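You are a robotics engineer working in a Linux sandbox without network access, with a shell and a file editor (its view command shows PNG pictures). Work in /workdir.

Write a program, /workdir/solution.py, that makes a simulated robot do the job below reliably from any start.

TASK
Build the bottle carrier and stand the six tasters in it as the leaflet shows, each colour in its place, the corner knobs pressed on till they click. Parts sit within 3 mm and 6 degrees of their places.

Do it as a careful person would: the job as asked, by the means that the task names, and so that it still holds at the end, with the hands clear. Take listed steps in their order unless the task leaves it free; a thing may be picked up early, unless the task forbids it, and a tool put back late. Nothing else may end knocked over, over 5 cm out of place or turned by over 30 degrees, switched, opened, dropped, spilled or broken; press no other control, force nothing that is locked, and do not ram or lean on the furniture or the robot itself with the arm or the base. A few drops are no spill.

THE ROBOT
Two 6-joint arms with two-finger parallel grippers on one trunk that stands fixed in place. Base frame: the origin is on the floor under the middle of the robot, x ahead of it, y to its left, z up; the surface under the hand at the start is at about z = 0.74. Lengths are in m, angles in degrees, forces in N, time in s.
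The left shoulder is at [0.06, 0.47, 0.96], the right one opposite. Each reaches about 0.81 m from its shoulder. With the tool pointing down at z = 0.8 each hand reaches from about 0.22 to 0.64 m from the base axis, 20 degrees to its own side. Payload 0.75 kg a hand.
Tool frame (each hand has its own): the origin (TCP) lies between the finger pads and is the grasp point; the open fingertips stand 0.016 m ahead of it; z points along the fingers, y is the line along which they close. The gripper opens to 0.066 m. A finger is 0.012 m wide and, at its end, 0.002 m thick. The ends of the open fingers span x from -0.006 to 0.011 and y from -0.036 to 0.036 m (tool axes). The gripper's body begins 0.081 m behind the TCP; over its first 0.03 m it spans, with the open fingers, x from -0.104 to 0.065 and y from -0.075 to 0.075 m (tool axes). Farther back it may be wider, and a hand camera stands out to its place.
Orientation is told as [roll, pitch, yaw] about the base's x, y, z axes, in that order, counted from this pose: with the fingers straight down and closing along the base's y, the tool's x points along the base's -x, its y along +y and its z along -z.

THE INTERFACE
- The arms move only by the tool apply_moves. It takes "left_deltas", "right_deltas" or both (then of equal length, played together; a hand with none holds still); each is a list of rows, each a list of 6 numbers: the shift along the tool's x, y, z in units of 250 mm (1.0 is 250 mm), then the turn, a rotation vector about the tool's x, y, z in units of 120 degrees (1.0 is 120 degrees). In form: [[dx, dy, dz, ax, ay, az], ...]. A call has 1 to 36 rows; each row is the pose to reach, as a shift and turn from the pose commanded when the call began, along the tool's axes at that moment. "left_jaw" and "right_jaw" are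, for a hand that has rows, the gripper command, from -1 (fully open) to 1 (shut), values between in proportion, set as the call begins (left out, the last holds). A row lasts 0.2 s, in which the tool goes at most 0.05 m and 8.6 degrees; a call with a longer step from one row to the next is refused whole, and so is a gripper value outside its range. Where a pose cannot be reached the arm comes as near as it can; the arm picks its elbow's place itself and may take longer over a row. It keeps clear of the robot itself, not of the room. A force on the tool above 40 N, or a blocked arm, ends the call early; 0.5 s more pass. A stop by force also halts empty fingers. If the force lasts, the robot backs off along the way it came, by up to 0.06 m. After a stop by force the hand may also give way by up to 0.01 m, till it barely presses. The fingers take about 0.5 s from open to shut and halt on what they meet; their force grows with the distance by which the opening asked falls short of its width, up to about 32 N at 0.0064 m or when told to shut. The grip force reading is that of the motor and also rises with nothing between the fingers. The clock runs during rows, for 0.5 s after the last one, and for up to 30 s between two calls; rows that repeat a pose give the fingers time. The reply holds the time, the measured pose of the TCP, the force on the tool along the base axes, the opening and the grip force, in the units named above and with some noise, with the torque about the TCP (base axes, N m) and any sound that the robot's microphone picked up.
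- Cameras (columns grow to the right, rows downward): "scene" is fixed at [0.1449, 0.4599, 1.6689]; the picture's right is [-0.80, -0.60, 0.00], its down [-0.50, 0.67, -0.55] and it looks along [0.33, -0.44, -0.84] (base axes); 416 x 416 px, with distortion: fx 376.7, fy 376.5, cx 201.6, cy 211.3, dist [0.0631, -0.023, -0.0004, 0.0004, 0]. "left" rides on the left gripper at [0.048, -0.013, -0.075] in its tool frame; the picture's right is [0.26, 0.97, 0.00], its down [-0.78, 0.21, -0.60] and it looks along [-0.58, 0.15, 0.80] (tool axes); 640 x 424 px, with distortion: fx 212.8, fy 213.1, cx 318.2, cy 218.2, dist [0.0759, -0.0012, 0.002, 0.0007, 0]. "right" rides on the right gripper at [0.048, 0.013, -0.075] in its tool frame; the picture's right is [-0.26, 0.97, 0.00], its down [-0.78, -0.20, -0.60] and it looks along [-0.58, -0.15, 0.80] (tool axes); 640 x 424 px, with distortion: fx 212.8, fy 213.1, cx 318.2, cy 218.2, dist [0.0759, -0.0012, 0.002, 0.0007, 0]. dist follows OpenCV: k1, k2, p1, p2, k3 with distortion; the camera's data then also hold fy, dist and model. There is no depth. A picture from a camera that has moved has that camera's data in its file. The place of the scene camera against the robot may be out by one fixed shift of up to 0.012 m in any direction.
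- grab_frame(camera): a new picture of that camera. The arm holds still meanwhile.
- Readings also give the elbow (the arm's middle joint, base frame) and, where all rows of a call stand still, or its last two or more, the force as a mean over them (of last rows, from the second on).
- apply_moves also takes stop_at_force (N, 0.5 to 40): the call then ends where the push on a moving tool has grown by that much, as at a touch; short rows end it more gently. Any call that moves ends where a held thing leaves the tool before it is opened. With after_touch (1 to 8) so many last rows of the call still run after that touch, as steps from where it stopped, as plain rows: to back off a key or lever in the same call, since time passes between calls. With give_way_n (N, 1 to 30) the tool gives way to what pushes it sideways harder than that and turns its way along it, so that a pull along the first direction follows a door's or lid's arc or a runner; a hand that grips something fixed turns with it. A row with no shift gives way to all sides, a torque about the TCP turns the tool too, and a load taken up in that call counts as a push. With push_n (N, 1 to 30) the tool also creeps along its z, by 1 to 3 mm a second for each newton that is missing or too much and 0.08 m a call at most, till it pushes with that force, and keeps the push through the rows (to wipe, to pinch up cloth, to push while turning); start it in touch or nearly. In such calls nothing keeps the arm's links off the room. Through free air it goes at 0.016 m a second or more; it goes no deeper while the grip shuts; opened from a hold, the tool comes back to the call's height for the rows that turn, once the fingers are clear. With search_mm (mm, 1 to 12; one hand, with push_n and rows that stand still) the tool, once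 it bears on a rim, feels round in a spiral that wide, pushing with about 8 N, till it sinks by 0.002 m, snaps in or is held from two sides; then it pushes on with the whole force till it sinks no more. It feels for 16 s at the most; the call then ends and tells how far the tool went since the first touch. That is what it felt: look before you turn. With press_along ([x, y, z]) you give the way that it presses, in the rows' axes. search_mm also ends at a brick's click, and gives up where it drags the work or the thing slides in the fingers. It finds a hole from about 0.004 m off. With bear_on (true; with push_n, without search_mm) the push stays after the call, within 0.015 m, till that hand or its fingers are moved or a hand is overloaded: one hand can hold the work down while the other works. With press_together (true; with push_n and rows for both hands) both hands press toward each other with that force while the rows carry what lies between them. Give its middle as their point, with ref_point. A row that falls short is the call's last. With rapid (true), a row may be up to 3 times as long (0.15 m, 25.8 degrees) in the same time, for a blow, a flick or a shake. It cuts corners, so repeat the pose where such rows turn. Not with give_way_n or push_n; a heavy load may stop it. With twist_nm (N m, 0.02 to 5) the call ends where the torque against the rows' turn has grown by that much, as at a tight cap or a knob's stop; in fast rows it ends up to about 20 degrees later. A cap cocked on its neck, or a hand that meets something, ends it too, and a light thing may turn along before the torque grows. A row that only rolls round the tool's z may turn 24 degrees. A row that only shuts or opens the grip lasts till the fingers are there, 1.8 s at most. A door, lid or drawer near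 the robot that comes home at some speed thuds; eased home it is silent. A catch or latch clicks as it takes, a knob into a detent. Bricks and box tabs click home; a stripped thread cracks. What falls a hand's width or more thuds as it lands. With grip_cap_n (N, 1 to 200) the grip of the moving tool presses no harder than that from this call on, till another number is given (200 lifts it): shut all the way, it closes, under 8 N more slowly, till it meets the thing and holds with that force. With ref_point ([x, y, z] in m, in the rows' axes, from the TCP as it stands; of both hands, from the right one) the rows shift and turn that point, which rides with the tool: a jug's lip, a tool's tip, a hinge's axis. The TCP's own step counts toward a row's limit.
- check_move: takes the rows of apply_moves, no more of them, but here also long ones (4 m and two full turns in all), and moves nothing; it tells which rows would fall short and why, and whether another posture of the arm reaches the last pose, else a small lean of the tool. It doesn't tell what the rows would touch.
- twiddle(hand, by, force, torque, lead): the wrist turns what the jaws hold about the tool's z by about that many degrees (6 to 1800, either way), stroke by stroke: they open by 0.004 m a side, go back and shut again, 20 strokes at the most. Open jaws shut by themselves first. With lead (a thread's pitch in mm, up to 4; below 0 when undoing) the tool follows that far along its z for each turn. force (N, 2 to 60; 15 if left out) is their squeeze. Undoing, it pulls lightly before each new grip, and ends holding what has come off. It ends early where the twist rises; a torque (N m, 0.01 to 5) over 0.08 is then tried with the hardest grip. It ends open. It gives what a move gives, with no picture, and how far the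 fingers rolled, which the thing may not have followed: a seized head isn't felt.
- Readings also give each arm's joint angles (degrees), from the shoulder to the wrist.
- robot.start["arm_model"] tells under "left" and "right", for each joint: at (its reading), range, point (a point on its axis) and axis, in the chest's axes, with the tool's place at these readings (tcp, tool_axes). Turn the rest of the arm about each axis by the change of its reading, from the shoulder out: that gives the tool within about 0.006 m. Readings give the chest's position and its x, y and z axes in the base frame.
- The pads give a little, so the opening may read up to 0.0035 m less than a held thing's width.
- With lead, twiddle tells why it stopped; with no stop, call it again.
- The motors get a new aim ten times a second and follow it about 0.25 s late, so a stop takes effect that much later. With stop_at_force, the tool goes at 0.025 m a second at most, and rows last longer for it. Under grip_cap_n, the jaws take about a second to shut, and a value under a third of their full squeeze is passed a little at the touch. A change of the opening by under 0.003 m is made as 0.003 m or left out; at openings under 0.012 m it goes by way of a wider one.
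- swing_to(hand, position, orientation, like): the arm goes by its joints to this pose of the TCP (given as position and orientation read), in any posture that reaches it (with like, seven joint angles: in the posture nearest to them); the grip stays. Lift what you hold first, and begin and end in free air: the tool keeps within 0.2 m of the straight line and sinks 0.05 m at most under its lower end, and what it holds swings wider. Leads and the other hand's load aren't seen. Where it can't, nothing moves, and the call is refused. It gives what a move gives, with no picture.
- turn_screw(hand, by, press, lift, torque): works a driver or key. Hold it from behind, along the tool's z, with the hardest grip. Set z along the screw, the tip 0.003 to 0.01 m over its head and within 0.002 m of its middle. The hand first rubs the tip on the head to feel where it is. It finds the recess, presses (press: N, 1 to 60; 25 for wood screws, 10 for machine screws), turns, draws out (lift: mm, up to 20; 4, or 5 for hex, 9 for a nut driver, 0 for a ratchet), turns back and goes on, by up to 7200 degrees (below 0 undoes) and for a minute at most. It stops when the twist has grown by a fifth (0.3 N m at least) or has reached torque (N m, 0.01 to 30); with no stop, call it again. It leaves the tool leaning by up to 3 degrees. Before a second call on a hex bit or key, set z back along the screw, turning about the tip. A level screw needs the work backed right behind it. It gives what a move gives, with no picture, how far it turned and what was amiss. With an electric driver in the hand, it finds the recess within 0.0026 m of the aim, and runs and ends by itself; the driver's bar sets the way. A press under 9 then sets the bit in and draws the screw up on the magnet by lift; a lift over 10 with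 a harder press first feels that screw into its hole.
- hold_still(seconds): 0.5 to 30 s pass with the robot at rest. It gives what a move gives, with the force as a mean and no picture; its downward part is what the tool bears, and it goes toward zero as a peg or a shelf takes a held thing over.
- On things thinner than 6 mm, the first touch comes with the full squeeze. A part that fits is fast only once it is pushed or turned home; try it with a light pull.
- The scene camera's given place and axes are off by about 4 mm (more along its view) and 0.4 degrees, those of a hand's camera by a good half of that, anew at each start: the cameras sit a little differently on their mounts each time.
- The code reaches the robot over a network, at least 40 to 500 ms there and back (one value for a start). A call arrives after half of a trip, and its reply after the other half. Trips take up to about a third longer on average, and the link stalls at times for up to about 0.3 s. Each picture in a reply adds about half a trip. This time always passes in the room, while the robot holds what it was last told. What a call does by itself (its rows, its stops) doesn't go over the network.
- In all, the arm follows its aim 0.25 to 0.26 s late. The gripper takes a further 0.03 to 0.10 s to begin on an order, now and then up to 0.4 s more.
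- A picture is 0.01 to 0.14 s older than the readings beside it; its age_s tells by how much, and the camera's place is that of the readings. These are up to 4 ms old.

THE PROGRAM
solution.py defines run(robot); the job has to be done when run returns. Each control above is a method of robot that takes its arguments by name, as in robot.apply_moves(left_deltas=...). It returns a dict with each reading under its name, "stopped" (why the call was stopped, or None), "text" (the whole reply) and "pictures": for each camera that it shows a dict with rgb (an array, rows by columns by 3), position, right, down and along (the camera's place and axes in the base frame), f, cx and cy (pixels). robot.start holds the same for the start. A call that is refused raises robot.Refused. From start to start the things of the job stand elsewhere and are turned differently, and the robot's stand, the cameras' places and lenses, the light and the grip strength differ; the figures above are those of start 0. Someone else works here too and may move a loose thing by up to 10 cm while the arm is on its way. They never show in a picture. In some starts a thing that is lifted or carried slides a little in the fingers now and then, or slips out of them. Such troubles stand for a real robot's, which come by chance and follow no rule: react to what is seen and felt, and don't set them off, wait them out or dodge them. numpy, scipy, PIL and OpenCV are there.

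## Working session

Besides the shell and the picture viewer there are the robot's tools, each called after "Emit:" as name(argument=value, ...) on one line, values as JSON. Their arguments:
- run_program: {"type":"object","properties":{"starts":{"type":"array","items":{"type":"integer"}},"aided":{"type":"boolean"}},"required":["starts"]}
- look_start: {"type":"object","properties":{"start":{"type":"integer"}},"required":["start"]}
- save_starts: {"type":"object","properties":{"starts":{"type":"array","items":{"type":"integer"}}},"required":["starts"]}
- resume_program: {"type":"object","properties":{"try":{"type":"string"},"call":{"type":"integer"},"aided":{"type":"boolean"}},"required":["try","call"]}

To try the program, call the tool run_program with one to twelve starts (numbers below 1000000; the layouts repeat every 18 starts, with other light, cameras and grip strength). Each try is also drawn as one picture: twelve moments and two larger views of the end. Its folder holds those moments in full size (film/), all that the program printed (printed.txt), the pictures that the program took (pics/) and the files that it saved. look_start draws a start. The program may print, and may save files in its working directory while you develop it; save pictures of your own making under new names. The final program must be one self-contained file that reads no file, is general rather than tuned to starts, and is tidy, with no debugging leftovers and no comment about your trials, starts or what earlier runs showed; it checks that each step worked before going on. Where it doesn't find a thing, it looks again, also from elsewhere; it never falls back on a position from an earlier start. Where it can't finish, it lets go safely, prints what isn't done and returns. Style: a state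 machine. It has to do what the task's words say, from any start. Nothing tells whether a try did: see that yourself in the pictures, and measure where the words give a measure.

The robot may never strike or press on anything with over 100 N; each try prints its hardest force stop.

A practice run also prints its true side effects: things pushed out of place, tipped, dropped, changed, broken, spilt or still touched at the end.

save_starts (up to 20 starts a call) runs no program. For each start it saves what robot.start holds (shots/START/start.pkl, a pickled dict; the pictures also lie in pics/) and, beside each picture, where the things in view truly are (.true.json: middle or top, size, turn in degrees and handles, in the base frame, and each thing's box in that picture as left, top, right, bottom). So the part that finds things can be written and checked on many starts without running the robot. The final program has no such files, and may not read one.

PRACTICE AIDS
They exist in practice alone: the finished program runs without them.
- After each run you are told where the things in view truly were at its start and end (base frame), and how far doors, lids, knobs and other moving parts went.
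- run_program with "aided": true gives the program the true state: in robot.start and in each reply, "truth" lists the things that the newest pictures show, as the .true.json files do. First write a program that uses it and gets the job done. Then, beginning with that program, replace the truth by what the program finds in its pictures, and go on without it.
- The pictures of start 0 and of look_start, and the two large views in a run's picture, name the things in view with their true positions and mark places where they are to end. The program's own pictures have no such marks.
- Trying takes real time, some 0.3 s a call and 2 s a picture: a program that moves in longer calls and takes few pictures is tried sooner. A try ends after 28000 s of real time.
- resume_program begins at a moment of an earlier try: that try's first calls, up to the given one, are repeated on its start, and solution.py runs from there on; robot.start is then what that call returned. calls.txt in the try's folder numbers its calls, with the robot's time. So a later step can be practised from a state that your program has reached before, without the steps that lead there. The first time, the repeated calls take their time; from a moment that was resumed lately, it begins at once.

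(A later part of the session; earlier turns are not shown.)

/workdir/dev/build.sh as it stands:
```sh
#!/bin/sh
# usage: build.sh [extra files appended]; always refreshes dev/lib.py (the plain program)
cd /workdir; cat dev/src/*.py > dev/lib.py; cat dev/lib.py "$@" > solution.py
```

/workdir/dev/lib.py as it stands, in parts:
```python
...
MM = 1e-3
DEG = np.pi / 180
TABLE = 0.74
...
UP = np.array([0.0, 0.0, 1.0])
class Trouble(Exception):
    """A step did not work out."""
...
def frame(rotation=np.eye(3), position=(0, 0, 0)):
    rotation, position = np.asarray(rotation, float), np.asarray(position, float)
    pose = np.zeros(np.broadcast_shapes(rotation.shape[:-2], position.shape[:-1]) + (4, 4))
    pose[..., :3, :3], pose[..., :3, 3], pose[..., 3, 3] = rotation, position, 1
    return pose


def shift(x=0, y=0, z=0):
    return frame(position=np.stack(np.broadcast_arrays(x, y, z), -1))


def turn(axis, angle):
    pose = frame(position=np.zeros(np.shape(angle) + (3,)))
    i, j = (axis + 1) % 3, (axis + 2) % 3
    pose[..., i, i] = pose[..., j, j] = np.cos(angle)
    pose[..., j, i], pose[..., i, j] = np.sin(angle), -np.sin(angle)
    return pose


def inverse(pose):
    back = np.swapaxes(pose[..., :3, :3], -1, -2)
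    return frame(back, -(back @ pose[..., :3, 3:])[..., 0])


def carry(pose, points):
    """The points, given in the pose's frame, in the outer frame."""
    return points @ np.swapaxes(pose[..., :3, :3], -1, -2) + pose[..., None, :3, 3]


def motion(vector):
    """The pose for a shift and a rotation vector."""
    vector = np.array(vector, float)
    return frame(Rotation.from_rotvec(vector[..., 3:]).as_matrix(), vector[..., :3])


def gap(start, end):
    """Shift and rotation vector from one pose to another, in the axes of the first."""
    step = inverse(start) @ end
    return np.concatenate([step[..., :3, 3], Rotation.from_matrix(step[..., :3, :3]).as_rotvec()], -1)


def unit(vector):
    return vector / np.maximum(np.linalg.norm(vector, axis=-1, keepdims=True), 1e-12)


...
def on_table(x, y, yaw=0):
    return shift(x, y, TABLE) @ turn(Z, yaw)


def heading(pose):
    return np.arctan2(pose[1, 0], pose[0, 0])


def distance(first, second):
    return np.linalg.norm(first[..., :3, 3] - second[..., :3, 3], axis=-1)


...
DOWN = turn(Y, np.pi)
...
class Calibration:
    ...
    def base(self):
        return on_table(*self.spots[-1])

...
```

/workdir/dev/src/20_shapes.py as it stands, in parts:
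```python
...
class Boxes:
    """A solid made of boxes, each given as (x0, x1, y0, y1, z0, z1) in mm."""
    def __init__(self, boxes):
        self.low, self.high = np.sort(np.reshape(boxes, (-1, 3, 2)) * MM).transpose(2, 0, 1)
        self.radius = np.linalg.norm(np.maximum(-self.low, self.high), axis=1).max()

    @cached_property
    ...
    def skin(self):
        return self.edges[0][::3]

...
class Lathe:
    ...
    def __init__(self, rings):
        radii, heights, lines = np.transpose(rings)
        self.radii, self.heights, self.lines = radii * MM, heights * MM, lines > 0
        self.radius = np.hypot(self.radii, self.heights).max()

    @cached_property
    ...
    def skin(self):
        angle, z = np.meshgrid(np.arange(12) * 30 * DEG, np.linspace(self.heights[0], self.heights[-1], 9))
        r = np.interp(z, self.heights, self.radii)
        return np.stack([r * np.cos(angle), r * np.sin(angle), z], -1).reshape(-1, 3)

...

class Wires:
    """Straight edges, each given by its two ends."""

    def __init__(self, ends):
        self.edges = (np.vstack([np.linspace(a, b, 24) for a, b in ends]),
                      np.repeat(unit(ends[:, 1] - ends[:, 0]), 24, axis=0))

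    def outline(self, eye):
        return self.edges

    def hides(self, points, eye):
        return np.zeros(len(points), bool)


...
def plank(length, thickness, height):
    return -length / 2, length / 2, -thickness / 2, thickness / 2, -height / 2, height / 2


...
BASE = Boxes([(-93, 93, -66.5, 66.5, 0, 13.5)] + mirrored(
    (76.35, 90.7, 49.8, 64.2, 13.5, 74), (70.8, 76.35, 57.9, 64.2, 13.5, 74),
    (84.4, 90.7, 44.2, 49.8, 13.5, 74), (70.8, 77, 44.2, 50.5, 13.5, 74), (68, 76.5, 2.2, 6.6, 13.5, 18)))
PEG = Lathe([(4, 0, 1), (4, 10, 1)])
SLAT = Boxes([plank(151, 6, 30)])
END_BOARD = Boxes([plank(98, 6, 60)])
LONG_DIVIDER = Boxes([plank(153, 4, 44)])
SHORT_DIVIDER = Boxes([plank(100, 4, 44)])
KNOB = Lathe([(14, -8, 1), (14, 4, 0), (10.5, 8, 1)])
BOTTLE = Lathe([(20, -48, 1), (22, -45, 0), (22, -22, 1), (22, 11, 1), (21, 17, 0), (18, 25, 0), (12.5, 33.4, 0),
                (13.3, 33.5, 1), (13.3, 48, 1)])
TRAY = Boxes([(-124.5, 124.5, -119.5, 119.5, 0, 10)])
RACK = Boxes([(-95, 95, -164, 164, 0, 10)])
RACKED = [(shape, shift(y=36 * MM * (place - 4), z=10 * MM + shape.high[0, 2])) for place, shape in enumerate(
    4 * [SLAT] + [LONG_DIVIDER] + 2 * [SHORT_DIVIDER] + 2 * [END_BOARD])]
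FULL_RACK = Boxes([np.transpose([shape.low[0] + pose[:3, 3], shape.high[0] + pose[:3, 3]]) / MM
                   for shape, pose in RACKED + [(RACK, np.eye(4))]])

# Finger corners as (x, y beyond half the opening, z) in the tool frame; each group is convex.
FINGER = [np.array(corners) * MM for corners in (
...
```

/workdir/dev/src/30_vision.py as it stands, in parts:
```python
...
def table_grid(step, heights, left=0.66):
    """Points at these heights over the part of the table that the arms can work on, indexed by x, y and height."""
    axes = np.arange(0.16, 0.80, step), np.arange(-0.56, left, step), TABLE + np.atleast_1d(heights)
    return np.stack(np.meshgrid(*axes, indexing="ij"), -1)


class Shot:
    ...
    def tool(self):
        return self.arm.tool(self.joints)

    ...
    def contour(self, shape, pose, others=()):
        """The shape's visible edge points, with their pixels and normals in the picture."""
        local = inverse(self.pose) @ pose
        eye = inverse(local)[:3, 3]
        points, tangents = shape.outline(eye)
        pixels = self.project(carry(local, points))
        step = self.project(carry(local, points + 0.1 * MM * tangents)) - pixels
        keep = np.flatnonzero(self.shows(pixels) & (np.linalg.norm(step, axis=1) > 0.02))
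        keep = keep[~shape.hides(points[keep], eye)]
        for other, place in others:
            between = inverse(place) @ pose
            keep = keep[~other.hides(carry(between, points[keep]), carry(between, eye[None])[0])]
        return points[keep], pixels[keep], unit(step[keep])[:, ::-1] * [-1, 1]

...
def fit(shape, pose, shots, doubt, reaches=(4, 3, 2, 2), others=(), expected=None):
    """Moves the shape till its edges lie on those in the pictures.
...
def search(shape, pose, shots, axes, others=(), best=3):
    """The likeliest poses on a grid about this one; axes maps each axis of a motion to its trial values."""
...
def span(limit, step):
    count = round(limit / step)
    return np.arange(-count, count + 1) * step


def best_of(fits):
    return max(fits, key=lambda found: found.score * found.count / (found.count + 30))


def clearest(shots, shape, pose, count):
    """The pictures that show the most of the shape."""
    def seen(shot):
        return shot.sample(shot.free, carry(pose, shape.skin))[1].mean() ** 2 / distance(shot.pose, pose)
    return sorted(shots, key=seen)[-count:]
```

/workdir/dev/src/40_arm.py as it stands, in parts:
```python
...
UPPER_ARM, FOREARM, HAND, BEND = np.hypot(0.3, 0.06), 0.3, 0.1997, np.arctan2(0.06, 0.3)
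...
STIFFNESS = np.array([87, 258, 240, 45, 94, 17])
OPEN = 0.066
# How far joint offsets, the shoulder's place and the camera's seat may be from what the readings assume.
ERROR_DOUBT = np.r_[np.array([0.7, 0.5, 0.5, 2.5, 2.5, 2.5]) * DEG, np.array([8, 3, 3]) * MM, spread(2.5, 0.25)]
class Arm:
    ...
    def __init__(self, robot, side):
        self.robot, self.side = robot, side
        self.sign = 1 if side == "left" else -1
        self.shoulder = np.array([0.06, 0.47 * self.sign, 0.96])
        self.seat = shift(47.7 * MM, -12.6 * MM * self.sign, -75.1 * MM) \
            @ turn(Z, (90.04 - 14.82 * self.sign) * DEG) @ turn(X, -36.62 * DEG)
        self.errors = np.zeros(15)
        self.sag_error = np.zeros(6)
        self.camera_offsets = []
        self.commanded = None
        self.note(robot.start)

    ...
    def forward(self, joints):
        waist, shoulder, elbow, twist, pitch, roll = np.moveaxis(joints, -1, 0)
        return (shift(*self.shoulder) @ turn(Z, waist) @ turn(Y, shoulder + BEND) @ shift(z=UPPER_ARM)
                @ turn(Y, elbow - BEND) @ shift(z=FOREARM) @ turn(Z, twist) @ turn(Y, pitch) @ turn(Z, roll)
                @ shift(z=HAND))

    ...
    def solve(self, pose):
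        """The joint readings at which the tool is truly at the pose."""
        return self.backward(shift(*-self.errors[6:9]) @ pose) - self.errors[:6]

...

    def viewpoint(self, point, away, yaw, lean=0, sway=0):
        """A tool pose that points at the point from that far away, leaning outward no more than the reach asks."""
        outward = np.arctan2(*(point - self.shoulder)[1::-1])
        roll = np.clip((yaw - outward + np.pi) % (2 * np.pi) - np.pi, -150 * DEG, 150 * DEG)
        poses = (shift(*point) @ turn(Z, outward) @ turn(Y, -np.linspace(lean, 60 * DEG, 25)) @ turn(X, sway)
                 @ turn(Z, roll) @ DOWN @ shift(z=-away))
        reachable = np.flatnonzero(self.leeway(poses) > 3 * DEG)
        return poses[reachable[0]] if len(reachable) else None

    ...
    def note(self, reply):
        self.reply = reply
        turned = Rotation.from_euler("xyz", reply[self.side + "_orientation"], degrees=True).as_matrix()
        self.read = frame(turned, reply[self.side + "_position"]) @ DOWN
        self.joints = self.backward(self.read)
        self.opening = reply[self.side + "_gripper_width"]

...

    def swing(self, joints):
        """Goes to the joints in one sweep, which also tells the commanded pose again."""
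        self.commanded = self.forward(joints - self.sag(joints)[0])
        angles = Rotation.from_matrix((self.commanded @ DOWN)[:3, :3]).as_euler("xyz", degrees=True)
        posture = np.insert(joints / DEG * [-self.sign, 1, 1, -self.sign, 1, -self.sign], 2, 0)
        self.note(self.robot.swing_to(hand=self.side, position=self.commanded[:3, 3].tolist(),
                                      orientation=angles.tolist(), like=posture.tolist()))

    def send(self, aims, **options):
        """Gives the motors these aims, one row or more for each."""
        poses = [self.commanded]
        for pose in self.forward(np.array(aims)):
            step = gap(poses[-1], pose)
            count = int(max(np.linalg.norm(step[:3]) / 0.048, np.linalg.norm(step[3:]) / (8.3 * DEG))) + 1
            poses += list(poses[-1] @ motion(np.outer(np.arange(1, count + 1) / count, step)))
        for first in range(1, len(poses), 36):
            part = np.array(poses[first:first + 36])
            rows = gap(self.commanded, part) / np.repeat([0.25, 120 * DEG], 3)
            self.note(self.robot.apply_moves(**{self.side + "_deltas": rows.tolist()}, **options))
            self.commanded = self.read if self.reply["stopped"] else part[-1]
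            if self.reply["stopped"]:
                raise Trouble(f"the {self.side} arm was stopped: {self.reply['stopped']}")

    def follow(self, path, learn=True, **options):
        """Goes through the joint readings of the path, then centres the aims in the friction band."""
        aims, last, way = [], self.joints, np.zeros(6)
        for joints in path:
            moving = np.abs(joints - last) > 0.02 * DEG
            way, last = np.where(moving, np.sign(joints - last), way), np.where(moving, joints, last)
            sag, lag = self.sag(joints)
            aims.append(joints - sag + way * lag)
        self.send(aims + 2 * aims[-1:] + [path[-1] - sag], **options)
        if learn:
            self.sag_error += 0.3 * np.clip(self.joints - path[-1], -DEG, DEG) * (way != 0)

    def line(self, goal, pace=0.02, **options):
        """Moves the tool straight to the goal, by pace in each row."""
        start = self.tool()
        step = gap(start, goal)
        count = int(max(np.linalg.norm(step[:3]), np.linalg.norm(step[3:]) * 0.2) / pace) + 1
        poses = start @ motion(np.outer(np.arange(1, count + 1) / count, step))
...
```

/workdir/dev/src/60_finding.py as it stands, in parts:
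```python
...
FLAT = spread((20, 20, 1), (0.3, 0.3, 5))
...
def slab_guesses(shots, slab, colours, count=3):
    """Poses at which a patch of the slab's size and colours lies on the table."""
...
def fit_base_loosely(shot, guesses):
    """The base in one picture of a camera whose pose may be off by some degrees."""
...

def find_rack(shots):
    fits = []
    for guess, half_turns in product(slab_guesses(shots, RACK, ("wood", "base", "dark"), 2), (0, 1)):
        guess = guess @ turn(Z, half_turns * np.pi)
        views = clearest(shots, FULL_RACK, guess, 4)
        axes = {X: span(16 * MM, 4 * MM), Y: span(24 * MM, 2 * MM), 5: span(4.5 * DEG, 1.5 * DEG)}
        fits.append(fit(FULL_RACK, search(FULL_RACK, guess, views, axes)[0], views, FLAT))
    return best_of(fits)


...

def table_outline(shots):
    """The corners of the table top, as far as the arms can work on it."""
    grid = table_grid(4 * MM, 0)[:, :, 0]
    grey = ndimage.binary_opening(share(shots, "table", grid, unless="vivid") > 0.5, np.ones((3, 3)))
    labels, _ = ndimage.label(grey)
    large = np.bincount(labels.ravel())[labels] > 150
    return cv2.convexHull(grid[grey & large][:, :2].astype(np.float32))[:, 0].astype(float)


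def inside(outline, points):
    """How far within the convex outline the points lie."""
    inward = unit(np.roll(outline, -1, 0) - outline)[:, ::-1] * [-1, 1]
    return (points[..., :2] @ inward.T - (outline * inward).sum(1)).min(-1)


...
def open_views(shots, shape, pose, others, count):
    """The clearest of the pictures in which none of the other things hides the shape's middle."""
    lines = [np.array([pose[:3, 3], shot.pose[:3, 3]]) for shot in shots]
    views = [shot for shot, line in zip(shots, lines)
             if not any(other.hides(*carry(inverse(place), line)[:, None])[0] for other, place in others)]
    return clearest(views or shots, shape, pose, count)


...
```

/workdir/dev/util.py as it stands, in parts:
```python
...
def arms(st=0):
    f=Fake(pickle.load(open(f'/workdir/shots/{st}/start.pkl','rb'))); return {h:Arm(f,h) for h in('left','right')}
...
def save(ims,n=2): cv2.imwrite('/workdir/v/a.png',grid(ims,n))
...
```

```bash
cd /workdir && python - <<'E'
p='dev/src/20_shapes.py'; s=open(p).read()
s=s.replace('''class Wires:''','''class Group:
    """Several shapes that move as one, each given with its pose."""

    def __init__(self, members):
        self.members = members
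        self.skin = np.vstack([carry(pose, shape.skin) for shape, pose in members])

    def outline(self, eye):
        parts = [(shape.outline(carry(inverse(pose), eye[None])[0]), pose) for shape, pose in self.members]
        return (np.vstack([carry(pose, points) for (points, _), pose in parts]),
                np.vstack([tangents @ pose[:3, :3].T for (_, tangents), pose in parts]))

    def hides(self, points, eye):
        return hidden(points, eye, self.members)


def hidden(points, eye, solids):
    """Which of the points one of the solids, each given with its pose, hides from the eye."""
    covered = np.zeros(len(points), bool)
    for shape, pose in solids:
        local, origin = carry(inverse(pose), points), carry(inverse(pose), eye[None])[0]
        passing = np.linalg.norm(np.cross(unit(local - origin), origin), axis=1) < shape.radius
        covered[passing] |= shape.hides(local[passing], origin)
    return covered


class Wires:''')
a=s.index('FULL_RACK = '); b=s.index('# Finger corners')
s=s[:a]+'\n'+s[b:]
s=s.replace('''        self.edges = (np.vstack([np.linspace(a, b, 24)''','''        self.edges = (np.vstack([np.linspace(a, b, 24)''')
s=s.replace("LONG_DIVIDER = Boxes([plank(153, 4, 44)])","LONG_DIVIDER = Boxes([(-76.5, 76.5, -2, 2, -22, 0), (-76.5, -29, -2, 2, 0, 22), (-23.5, 23.5, -2, 2, 0, 22),\n                      (29, 76.5, -2, 2, 0, 22)])")
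s=s.replace("shift(y=36 * MM * (place - 4), z=10 * MM + shape.high[0, 2]))","shift(y=36 * MM * (place - 4), z=10 * MM + shape.half[Z]))")
s=s.replace('''        self.radius = np.linalg.norm(np.maximum(-self.low, self.high), axis=1).max()
''','''        self.half = self.high.max(0)
        self.radius = np.linalg.norm(np.maximum(-self.low, self.high), axis=1).max()
''')
s=s.replace('''        self.radius = np.hypot(self.radii, self.heights).max()
''','''        self.half = np.array([self.radii.max(), self.radii.max(), self.heights[-1]])
        self.radius = np.hypot(self.radii, self.heights).max()
''')
s=s.rstrip()+'''
# The middle of the pads, where a thing is held.
PAD = shift(4.3 * MM, 0, 9 * MM)


def hand_points(opening):
    """Points all over the hand, in the tool frame."""
    sections = ((15.5, 0.8, 8.7, 2.3), (8, -3, 9.5, 5), (0, -6, 10, 8), (-10, -13, 14, 13), (-20, -19, 17, 18),
                (-32, -23, 21, 23), (-44, -27, 27, 28), (-58, -31, 31, 28))
    fingers = [(x, side * (opening / 2 / MM + y), z) for z, back, front, thick in sections for side in (-1, 1)
               for x in np.linspace(back, front, 3) for y in (thick / 4, thick)]
    rail = product((-43, 0, 39), np.linspace(-82, 82, 9), (-68, -92, -115))
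    camera = product((64,), (-38, -13, 13, 38), (-68, -92, -115))
    motor = product((-125, -95, -65), (-29, 0, 29), (-92, -130, -175))
    wrist = product((-40, 0, 40), (-40, 40), (-145, -175, -205, -235))
    return np.array([*fingers, *rail, *camera, *motor, *wrist]) * MM
'''
open(p,'w').write(s)

p='dev/src/30_vision.py'; s=open(p).read()
s=s.replace('''        for other, place in others:
            between = inverse(place) @ pose
            keep = keep[~other.hides(carry(between, points[keep]), carry(between, eye[None])[0])]
''','''        keep = keep[~hidden(carry(pose, points[keep]), self.pose[:3, 3], others)]
''')
open(p,'w').write(s)

p='dev/src/60_finding.py'; s=open(p).read()
a=s.index('def find_rack'); b=s.index('def table_outline')
s=s[:a]+'''def find_base(shots):
    """Where the base stands, roughly; None if no picture shows it clearly."""
    for guess in slab_guesses(shots, BASE, ("base",)):
        for shot in clearest(shots, BASE, guess, 3):
            found = fit_base_loosely(shot, [guess])
            if found.score > 0.8 and found.count > 150:
                return on_table(*guess[:2, 3], heading(found.pose))
    return None


def find_rack(shots, boards):
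    """The rack with these boards in it, each given as its shape and its pose on the rack."""
    rack, fits = Group([(RACK, np.eye(4))] + boards), []
    for guess, half_turns in product(slab_guesses(shots, RACK, ("wood", "base", "dark"), 2), (0, 1)):
        guess = guess @ turn(Z, half_turns * np.pi)
        views = clearest(shots, rack, guess, 4)
        axes = {X: span(16 * MM, 4 * MM), Y: span(24 * MM, 2 * MM), 5: span(4.5 * DEG, 1.5 * DEG)}
        fits.append(fit(rack, search(rack, guess, views, axes)[0], views, FLAT))
    return best_of(fits)


def find_tray(shots):
    guesses = [guess @ turn(Z, angle) for guess in slab_guesses(shots, TRAY, ("wood", "vivid"))
               for angle in (0, np.pi / 2)]
    return best_of(fit(TRAY, guess, clearest(shots, TRAY, guess, 8), FLAT, (14, 10, 7, 5, 3, 2)) for guess in guesses)


'''+s[b:]
a=s.index('    lines = [np.array'); b=s.index('    return clearest(views or')
s=s[:a]+'    views = [shot for shot in shots if not hidden(pose[None, :3, 3], shot.pose[:3, 3], others)[0]]\n'+s[b:]
open(p,'w').write(s)

p='dev/src/40_arm.py'; s=open(p).read()
s=s.replace('OPEN = 0.066\n','OPEN, REACH, OVERHEAD = 0.066, 0.598, TABLE + 0.135\n')
s=s.replace("        self.commanded = None\n","        self.aim = None\n")
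s=s.replace('''    def viewpoint(''','''    def stretch(self, pose):
        """The way from the shoulder to the wrist at the pose."""
        return pose[..., :3, 3] - HAND * pose[..., :3, 2] - self.shoulder - self.errors[6:9]

    def raised(self, pose, heights):
        """The pose lifted by the heights, and drawn in where the arm is too short for that."""
        poses = shift(z=heights) @ pose
        way = self.stretch(poses)
        most = np.maximum(REACH, np.linalg.norm(self.stretch(pose), axis=-1)) ** 2 - way[..., Z] ** 2
        keep = np.minimum(np.sqrt(np.maximum(most, 0)) / np.hypot(way[..., X], way[..., Y]), 1)
        return shift((keep - 1) * way[..., X], (keep - 1) * way[..., Y]) @ poses

    def viewpoint(''')
a=s.index('    def swing(')
s=s[:a]+'''    def swing(self, joints):
        """Goes to the joints in one sweep, which also tells the motors' aim again."""
        self.aim = joints - self.sag(joints)[0]
        pose = self.forward(self.aim)
        angles = Rotation.from_matrix((pose @ DOWN)[:3, :3]).as_euler("xyz", degrees=True)
        posture = np.insert(joints / DEG * [-self.sign, 1, 1, -self.sign, 1, -self.sign], 2, 0)
        self.note(self.robot.swing_to(hand=self.side, position=pose[:3, 3].tolist(),
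                                      orientation=angles.tolist(), like=posture.tolist()))

    def send(self, aims, **options):
        """Gives the motors these aims, one row or more for each."""
        path = [self.aim]
        for aim in aims:
            step = gap(self.forward(path[-1]), self.forward(aim))
            count = int(max(np.linalg.norm(step[:3]) / 0.046, np.linalg.norm(step[3:]) / (8 * DEG))) + 1
            path += list(np.linspace(path[-1], aim, count + 1)[1:])
        for first in range(1, len(path), 36):
            part = np.array(path[first:first + 36])
            rows = gap(self.forward(self.aim), self.forward(part)) / np.repeat([0.25, 120 * DEG], 3)
            self.note(self.robot.apply_moves(**{self.side + "_deltas": rows.tolist()}, **options))
            self.aim = self.joints if self.reply["stopped"] else part[-1]
            if self.reply["stopped"]:
                raise Trouble(f"the {self.side} arm was stopped: {self.reply['stopped']}")

    def follow(self, path, learn=True, **options):
        """Goes through the joint readings of the path, then centres the aims in the friction band."""
        aims, last, way = [], self.joints, np.zeros(6)
        for joints in path:
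            moving = np.abs(joints - last) > 0.02 * DEG
            way, last = np.where(moving, np.sign(joints - last), way), np.where(moving, joints, last)
            sag, lag = self.sag(joints)
            aims.append(np.where(way, joints - sag + way * lag, self.aim))
        self.send(aims + 2 * aims[-1:] + [aims[-1] - way * lag], **options)
        if learn:
            self.sag_error += 0.2 * np.clip(self.joints - path[-1], -DEG, DEG) * (way != 0)

    def line(self, goal, pace=0.02, **options):
        """Moves the tool straight to the goal, by pace in each row."""
        start = self.tool()
        step = gap(start, goal)
        count = int(max(np.linalg.norm(step[:3]), np.linalg.norm(step[3:]) * 0.2) / pace) + 1
        poses = start @ motion(np.outer(np.arange(1, count + 1) / count, step))
        if self.leeway(poses).min() < -6 * DEG:
            raise Trouble(f"the {self.side} arm can't reach along the line")
        self.follow(self.solve(poses), **options)

    def settle(self, goal, tolerance):
        """Moves straight to the goal, and again while the pads are farther from it than the tolerance."""
        for _ in range(4):
            self.line(goal, pace=0.012)
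            if distance(self.tool() @ PAD, goal @ PAD) < tolerance:
                return

    def way_up(self, pose, points):
        """Joint readings that take the points, which ride with the tool, from the pose to above everything."""
        height = max(OVERHEAD - carry(pose, points)[:, Z].min(), 0)
        return self.solve(self.raised(pose, np.linspace(0, height, int(height / 0.025) + 2)))

    def travel(self, goal, load=np.zeros((0, 3))):
        """Goes up, over everything and down to the goal; load holds points of a held thing in the tool frame."""
        points = np.vstack([hand_points(OPEN), load])
        up, down = self.way_up(self.tool(), points), self.way_up(goal, points)[::-1]
        count = int(np.abs((down[0] - up[-1]) * [2, 2, 1.6, 1, 1, 0.9]).max() / (6 * DEG)) + 3
        across = up[-1] + np.outer(0.5 - 0.5 * np.cos(np.linspace(0, np.pi, count)), down[0] - up[-1])[1:-1]
        for _ in range(3):
            lowest = carry(self.tool(across), points)[..., Z].min(-1)
            across[:, 1] -= np.maximum(OVERHEAD - lowest, 0) / 0.5
        self.follow(np.vstack([up[1:], across, down]))

    def jaws(self, opening, **options):
        """Opens the fingers to a width or, with 0, grips; returns the opening reached."""
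        command = {self.side + "_deltas": [[0] * 6] * 3, self.side + "_jaw": float(1 - 2 * min(opening / OPEN, 1))}
        self.note(self.robot.apply_moves(**command, **options))
        return self.opening
'''
open(p,'w').write(s)
E
cat > dev/src/70_planning.py <<'E'


# ---------------------------------------------------------------- what is where, and how to handle it

Grip = namedtuple("Grip", "hold width cost")
Hold = namedtuple("Hold", "cost tool")
Leg = namedtuple("Leg", "cost arm grip start end")


class Thing:
    """Something on the table; seat is its pose on the base once it has been put in."""

    def __init__(self, name, shape, pose):
        self.name, self.shape, self.pose, self.seat = name, shape, pose, None


def grip_at(x, z, tilt, width, cost):
    """The pads at this point of a thing, closing along its y; x, z and width in mm, tilt in degrees."""
    return Grip(shift(x * MM, 0, z * MM) @ turn(Y, tilt * DEG) @ DOWN @ inverse(PAD), width * MM, cost)


def grips_of(shape):
    if shape is KNOB:
        return [grip_at(0, 1.5, tilt, 28, 0) for tilt in range(-120, 121, 8)]
    if shape is BOTTLE:
        return ([grip_at(0, 41.5, tilt, 26.6, 0) for tilt in range(-56, 57, 8)]
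                + [grip_at(0, 4, side * tilt, 44, 0) for tilt in range(48, 130, 9) for side in (-1, 1)])
    # Long boards are held off their middle, so that the camera sees one end.
    nearest = max(0, shape.half[X] / MM - 60)
    return [grip_at(-nearest - more, shape.half[Z] / MM - 11, tilt, 2 * shape.half[Y] / MM,
                    (tilt / 12) ** 2 + (more / 20) ** 2) for more in (0, 20) for tilt in (0, -6, 6, -12, 12, -20, 20)]


def levelled(pose):
    """A round thing's pose, turned about its axis so that its y is level."""
    axis = pose[:3, 2]
    return frame(position=pose[:3, 3]) @ turn(Z, np.arctan2(axis[Y], axis[X])) @ turn(Y, np.arccos(min(axis[Z], 1)))


def stances(shape, pose, racked=False):
    """Poses in which the thing may be taken to be when it is gripped, and what each costs."""
    if isinstance(shape, Boxes):
        leans = span(12 * DEG, 2 * DEG) if racked else np.zeros(1)
        leaning = pose @ shift(z=-shape.half[Z]) @ turn(X, leans) @ shift(z=shape.half[Z])
        return np.vstack([leaning, leaning @ turn(Z, np.pi)]), np.tile((leans / (3 * DEG)) ** 2, 2)
    if pose[2, 2] > np.cos(8 * DEG):
        return frame(position=pose[:3, 3]) @ turn(Z, np.arange(24) * 15 * DEG), np.zeros(24)
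    angles = span(20 * DEG, 10 * DEG)
    return levelled(pose) @ turn(Z, np.r_[angles, angles + np.pi]), np.tile((angles / (10 * DEG)) ** 2, 2)


def opening_for(grip):
    return min(grip.width + 18 * MM, OPEN)


class Scene:
    """The things on the table, and the room they leave to the hands."""

    def __init__(self, outline, base, rack, tray):
        self.outline, self.base, self.rack, self.tray = outline, base, rack, tray
        self.things = [base, rack, tray]

    def others(self, *but):
        return [(thing.shape, thing.pose) for thing in self.things if thing not in but]

    def move_base(self, pose):
        self.base.pose = pose
        for thing in self.things:
            if thing.seat is not None:
                thing.pose = pose @ thing.seat

    @staticmethod
    def clearance(points, solids, most=0.03):
        flat = points.reshape(-1, 3)
        nearest = np.full(len(flat), most)
        low = np.flatnonzero(flat[:, Z] < OVERHEAD)
        for shape, pose in solids:
            near = low[np.linalg.norm(flat[low] - pose[:3, 3], axis=1) < shape.radius + most]
            nearest[near] = np.minimum(nearest[near], shape.clearance(carry(inverse(pose), flat[near])))
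        return nearest.reshape(points.shape[:-1])

    def room(self, points, solids, farthest):
        """How far the points keep from the solids, the table, the leaflet behind and the things beyond the rack."""
        height = points[..., Z] - TABLE
        leaflet = max(0.63, farthest + 0.015) + 0.55 * height - points[..., X]
        aside = self.rack.pose[:3, X] * np.sign(self.rack.pose[Y, X])
        beyond = np.maximum(height - 0.12, RACK.half[X] + 0.015 - (points - self.rack.pose[:3, 3]) @ aside)
        return np.minimum.reduce([self.clearance(points, solids), height, leaflet, beyond]).min(-1)

    def holds(self, arm, thing, pose, grips, straight=0.015):
        """For each grip, the best way to have the thing in it at the pose, with so much of a straight way up."""
        poses, costs = stances(thing.shape, pose, racked=pose is thing.pose and thing.seat is None)
        solids, farthest = self.others(thing), carry(pose, thing.shape.skin)[:, X].max()
        holds = []
        for grip in grips:
            tools = poses @ grip.hold
            leeway = np.minimum(arm.leeway(tools), arm.leeway(shift(z=straight) @ tools))
            able = np.flatnonzero((leeway > 0) & (tools[:, 2, 2] < 0.05))
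            if not len(able):
                holds.append(Hold(np.inf, None))
                continue
            hand = hand_points(opening_for(grip))
            lifted = arm.raised(tools[able], np.array([[0], [0.008], [0.022], [0.04], [0.07]]))
            room = self.room(carry(lifted, hand), solids, farthest)
            room[0] = np.minimum(room[0], self.clearance(carry(lifted[0], hand), [(thing.shape, pose)]).min(-1))
            tilt, tight = np.arccos(np.minimum(-tools[able, 2, 2], 1)), room[1:].min(0)
            cost = (costs[able] + (tilt / (35 * DEG)) ** 2 + np.maximum(1 - leeway[able] / (10 * DEG), 0) ** 2
                    + 4 * np.maximum(1 - tight / (9 * MM), 0) ** 2)
            cost[(room[0] < 0.5 * MM) | (tight < 1.5 * MM)] = np.inf
            holds.append(Hold(cost.min(), tools[able[cost.argmin()]]))
        return holds

    def floor(self, point):
        """The height of what a thing would stand on there, or None where it isn't safely level."""
        local = np.abs(carry(inverse(self.tray.pose), point[None])[0, :2])
        within = (TRAY.half[:2] - local).min()
        if within > 0.03:
            return TABLE + TRAY.half[Z]
        return TABLE if within < -0.03 and inside(self.outline, point) > 0.04 else None

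    def free_spots(self, thing, keep_off=(), count=12):
        """Places, well apart, where the thing can be set down with the most room about it."""
        grid = table_grid(0.015, 0.025, 0.3).reshape(-1, 3)
        room = np.minimum(self.clearance(grid, self.others(thing, self.tray) + list(keep_off), 0.1), 0.65 - grid[:, X])
        spots = []
        for index in np.argsort(-room)[:(room > 0.04).sum()]:
            point = grid[index]
            if all(np.linalg.norm(point[:2] - spot[:2]) > 0.065 for spot in spots) and self.floor(point):
                spots.append(np.r_[point[:2], self.floor(point)])
        return spots[:count]

    def rests(self, thing, lying, keep_off=()):
        """Poses in which a round thing can be set down."""
        shape, poses = thing.shape, []
        for spot in self.free_spots(thing, keep_off):
            poses.append(frame(position=spot + shape.half[Z] * UP))
            for yaw in np.arange(8 * lying) * 45 * DEG:
                pose = frame(position=spot + shape.half[X] * UP) @ turn(Z, yaw) @ turn(Y, np.pi / 2)
                points = carry(pose, shape.skin)
                if (self.clearance(points, self.others(thing, self.tray) + list(keep_off)).min() > 0.015
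                        and self.floor(spot - 0.4 * shape.half[Z] * pose[:3, Z]) == spot[Z] and points[:, X].max() < 0.63
                        and self.clearance(points + MM * UP, [(TRAY, self.tray.pose)]).min() > 0):
                    poses.append(pose)
        return poses

    def route(self, arms, thing, goals, rests=(), straight=0.015):
        """The first leg of the cheapest way to one of the goals, through rests if need be; None if there is none."""
        grips, poses = grips_of(thing.shape), [thing.pose, *rests, *goals]
        holds = [[self.holds(arm, thing, pose, grips, straight if i > len(rests) else 0.015) for arm in arms]
                 for i, pose in enumerate(poses)]
        costs = np.array([[[hold.cost for hold in row] for row in rows] for rows in holds])
        legs = costs[:, None] + costs[None] + [grip.cost for grip in grips] + 2.5
        if thing.shape is BOTTLE:
            lying = np.array([pose[2, 2] < np.cos(20 * DEG) for pose in poses])
            by_cap = np.array([grip.width < 0.03 for grip in grips])
            legs += 8 * (lying[:, None] | lying)[:, :, None, None] * by_cap
        to_go = np.where(np.arange(len(poses)) > len(rests), 0, np.inf)
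        for _ in range(2):
            to_go = np.minimum(to_go, (legs.min((2, 3)) + to_go).min(1))
        totals = legs[0, 1:] + to_go[1:, None, None]
        if np.isinf(totals.min()):
            return None
        end, arm, grip = np.unravel_index(totals.argmin(), totals.shape)
        return Leg(totals.min(), arms[arm], grips[grip], holds[0][arm][grip].tool, poses[end + 1])

    def base_path(self, left, right):
        """Poses along which to draw the base to where both arms can work on it, and the things in its way."""
        here = np.array([*self.base.pose[:2, 3], heading(self.base.pose)])
        goals = np.array([here, *product(np.arange(0.3, 0.56, 0.01), np.arange(-0.1, 0.3, 0.01),
                                         here[2] + span(90 * DEG, 7.5 * DEG))])
        poses = on_table(*goals.T)[:, None]
        hands = poses @ shift(*np.array([(-80.7, 0), (80.7, 0), (0, -54.2), (0, 54.2)]).T * MM, 0.136) @ DOWN
        posts = (poses @ POSTS)[..., :3, 3]
        way = np.linalg.norm((goals - here) * [1, 1, 0.15], axis=1)
        cost = (np.maximum(np.linalg.norm(left.stretch(hands), axis=-1).max(1) - REACH + 0.012, 0) / 0.003
                + np.maximum(np.linalg.norm(posts - right.shoulder, axis=-1).max(1) - 0.6, 0) / 0.025
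                + np.maximum(0.022 - inside(self.outline, posts).min(1), 0) / 0.001 + way / 0.15 + 1.5 * (way > 0))
        best = np.union1d(np.argsort(cost)[:3000], 0)
        paths = on_table(*np.moveaxis(np.linspace(here, goals[best], 13, axis=1), -1, 0))
        rim = BASE.skin[BASE.skin[:, Z] < 0.1 * MM][::2]
        points = carry(paths, rim)
        fixed = self.clearance(points + 5 * MM * UP, [(RACK, self.rack.pose), (TRAY, self.tray.pose)]).min(-1)
        loose = [thing for thing in self.things if isinstance(thing.shape, Lathe) and thing.seat is None]
        rooms = [self.clearance(points + 0.015 * UP, [(thing.shape, thing.pose)]).min(-1) for thing in loose]
        blocking = np.array([(room[:, -1] < 0.012) | (room.min(1) < 0.004) for room in rooms]).reshape(-1, len(best))
        cost = cost[best] + 4 * blocking.sum(0) + np.maximum(0.012 - fixed[:, -1], 0) / 0.003
        cost[fixed.min(1) < min(0.004, fixed[0, 0] - MM)] = np.inf
        choice = cost.argmin()
        return paths[choice] if choice else paths[0, :1], [t for t, b in zip(loose, blocking[:, choice]) if b]
E
python - <<'E'
p='/workdir/dev/src/20_shapes.py'; s=open(p).read()
s=s.replace("PEG = Lathe","POSTS = shift(*np.array(list(product((-80.7, 80.7), (-54.2, 54.2)))).T * MM)\nPEG = Lathe")
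open(p,'w').write(s)
E
dev/build.sh; cat >> dev/util.py <<'E'
def world(st):
    W=pickle.load(open(f'/workdir/dev/w{st}.pkl','rb')); A=arms(0)
    for h in A: A[h].errors=W['errors'][h]
    S=Scene(W['outline'],Thing('base',BASE,W['base']),Thing('rack',RACK,W['rack']),Thing('tray',TRAY,W['tray']))
    S.things+=[Thing('board',s,W['rack']@p) for s,p in RACKED]+[Thing(c,BOTTLE,p) for c,p in W['bottles']]+[Thing('knob',KNOB,p) for p in W['knobs']]
    return S,A['left'],A['right']
def topview(S,extra=(),k=900):
    im=np.full((int(.6*k),int(1.05*k),3),255,np.uint8); f=lambda p:np.c_[(.56-p[:,1])*k,(.8-p[:,0])*k].astype(np.int32)
    cv2.polylines(im,[f(S.outline)],True,(150,150,150))
    C=dict(red=(0,0,255),yellow=(0,200,255),green=(0,170,0),knob=(0,0,0),base=(0,100,200))
    for t in S.things: cv2.polylines(im,[cv2.convexHull(f(carry(t.pose,t.shape.skin)))],True,C.get(t.name.split()[0],(160,120,60)))
    for sh,p in extra: cv2.polylines(im,[cv2.convexHull(f(carry(p,sh.skin)))],True,(255,0,255))
    return im
E
cat > dev/t_base.py <<'E'
from util import *
ims=[]
for st in [s for s in range(18) if s!=12]:
    S,L,R=world(st); t=time.time(); path,block=S.base_path(L,R); g=path[-1]
    hands=g@shift(*np.array([(-80.7, 0), (80.7, 0), (0, -54.2), (0, 54.2)]).T*MM,.136)@DOWN
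    print(st,f'{time.time()-t:.1f}s',len(path),g[:2,3],f'{heading(g)/DEG:.0f}',[b.name for b in block],f'L {np.linalg.norm(L.stretch(hands),axis=-1).max():.3f} R {np.linalg.norm(((g@POSTS)[:,:3,3]-R.shoulder)[:,:2],axis=-1).max():.3f}')
    im=topview(S,[(BASE,g)],k=450); cv2.putText(im,str(st),(5,20),0,.6,(0,0,0)); ims.append(im)
save(ims,4)
E
python dev/t_base.py
```

```text
0 1.6s 13 [0.36 0.04] -0 [] L 0.585 R 0.681
1 1.1s 13 [0.36 0.04] 4 [] L 0.584 R 0.683
2 1.2s 13 [0.36 0.04] -178 [] L 0.584 R 0.682
3 1.1s 13 [0.33 0.05] 89 [] L 0.580 R 0.682
4 1.2s 13 [0.36 0.04] 68 [] L 0.586 R 0.681
5 1.2s 13 [0.42 0.08] 6 [] L 0.593 R 0.751
6 1.2s 13 [0.36 0.05] 62 [] L 0.584 R 0.685
7 1.3s 1 [ 0.53 -0.03] 80 [] L 0.741 R 0.743
8 1.3s 13 [0.36 0.04] 3 ['green'] L 0.581 R 0.682
9 1.1s 13 [0.4  0.09] -1 [] L 0.583 R 0.744
10 1.2s 13 [0.37 0.05] -175 [] L 0.581 R 0.698
11 1.1s 13 [0.38 0.08] 90 [] L 0.587 R 0.733
13 1.2s 13 [0.36 0.05] -1 [] L 0.583 R 0.688
14 1.1s 13 [0.36 0.04] 60 [] L 0.584 R 0.675
15 1.2s 13 [0.33 0.04] 88 [] L 0.587 R 0.674
16 1.1s 13 [0.35 0.04] 68 [] L 0.582 R 0.675
17 1.2s 13 [0.36 0.05] 69 [] L 0.581 R 0.690
```

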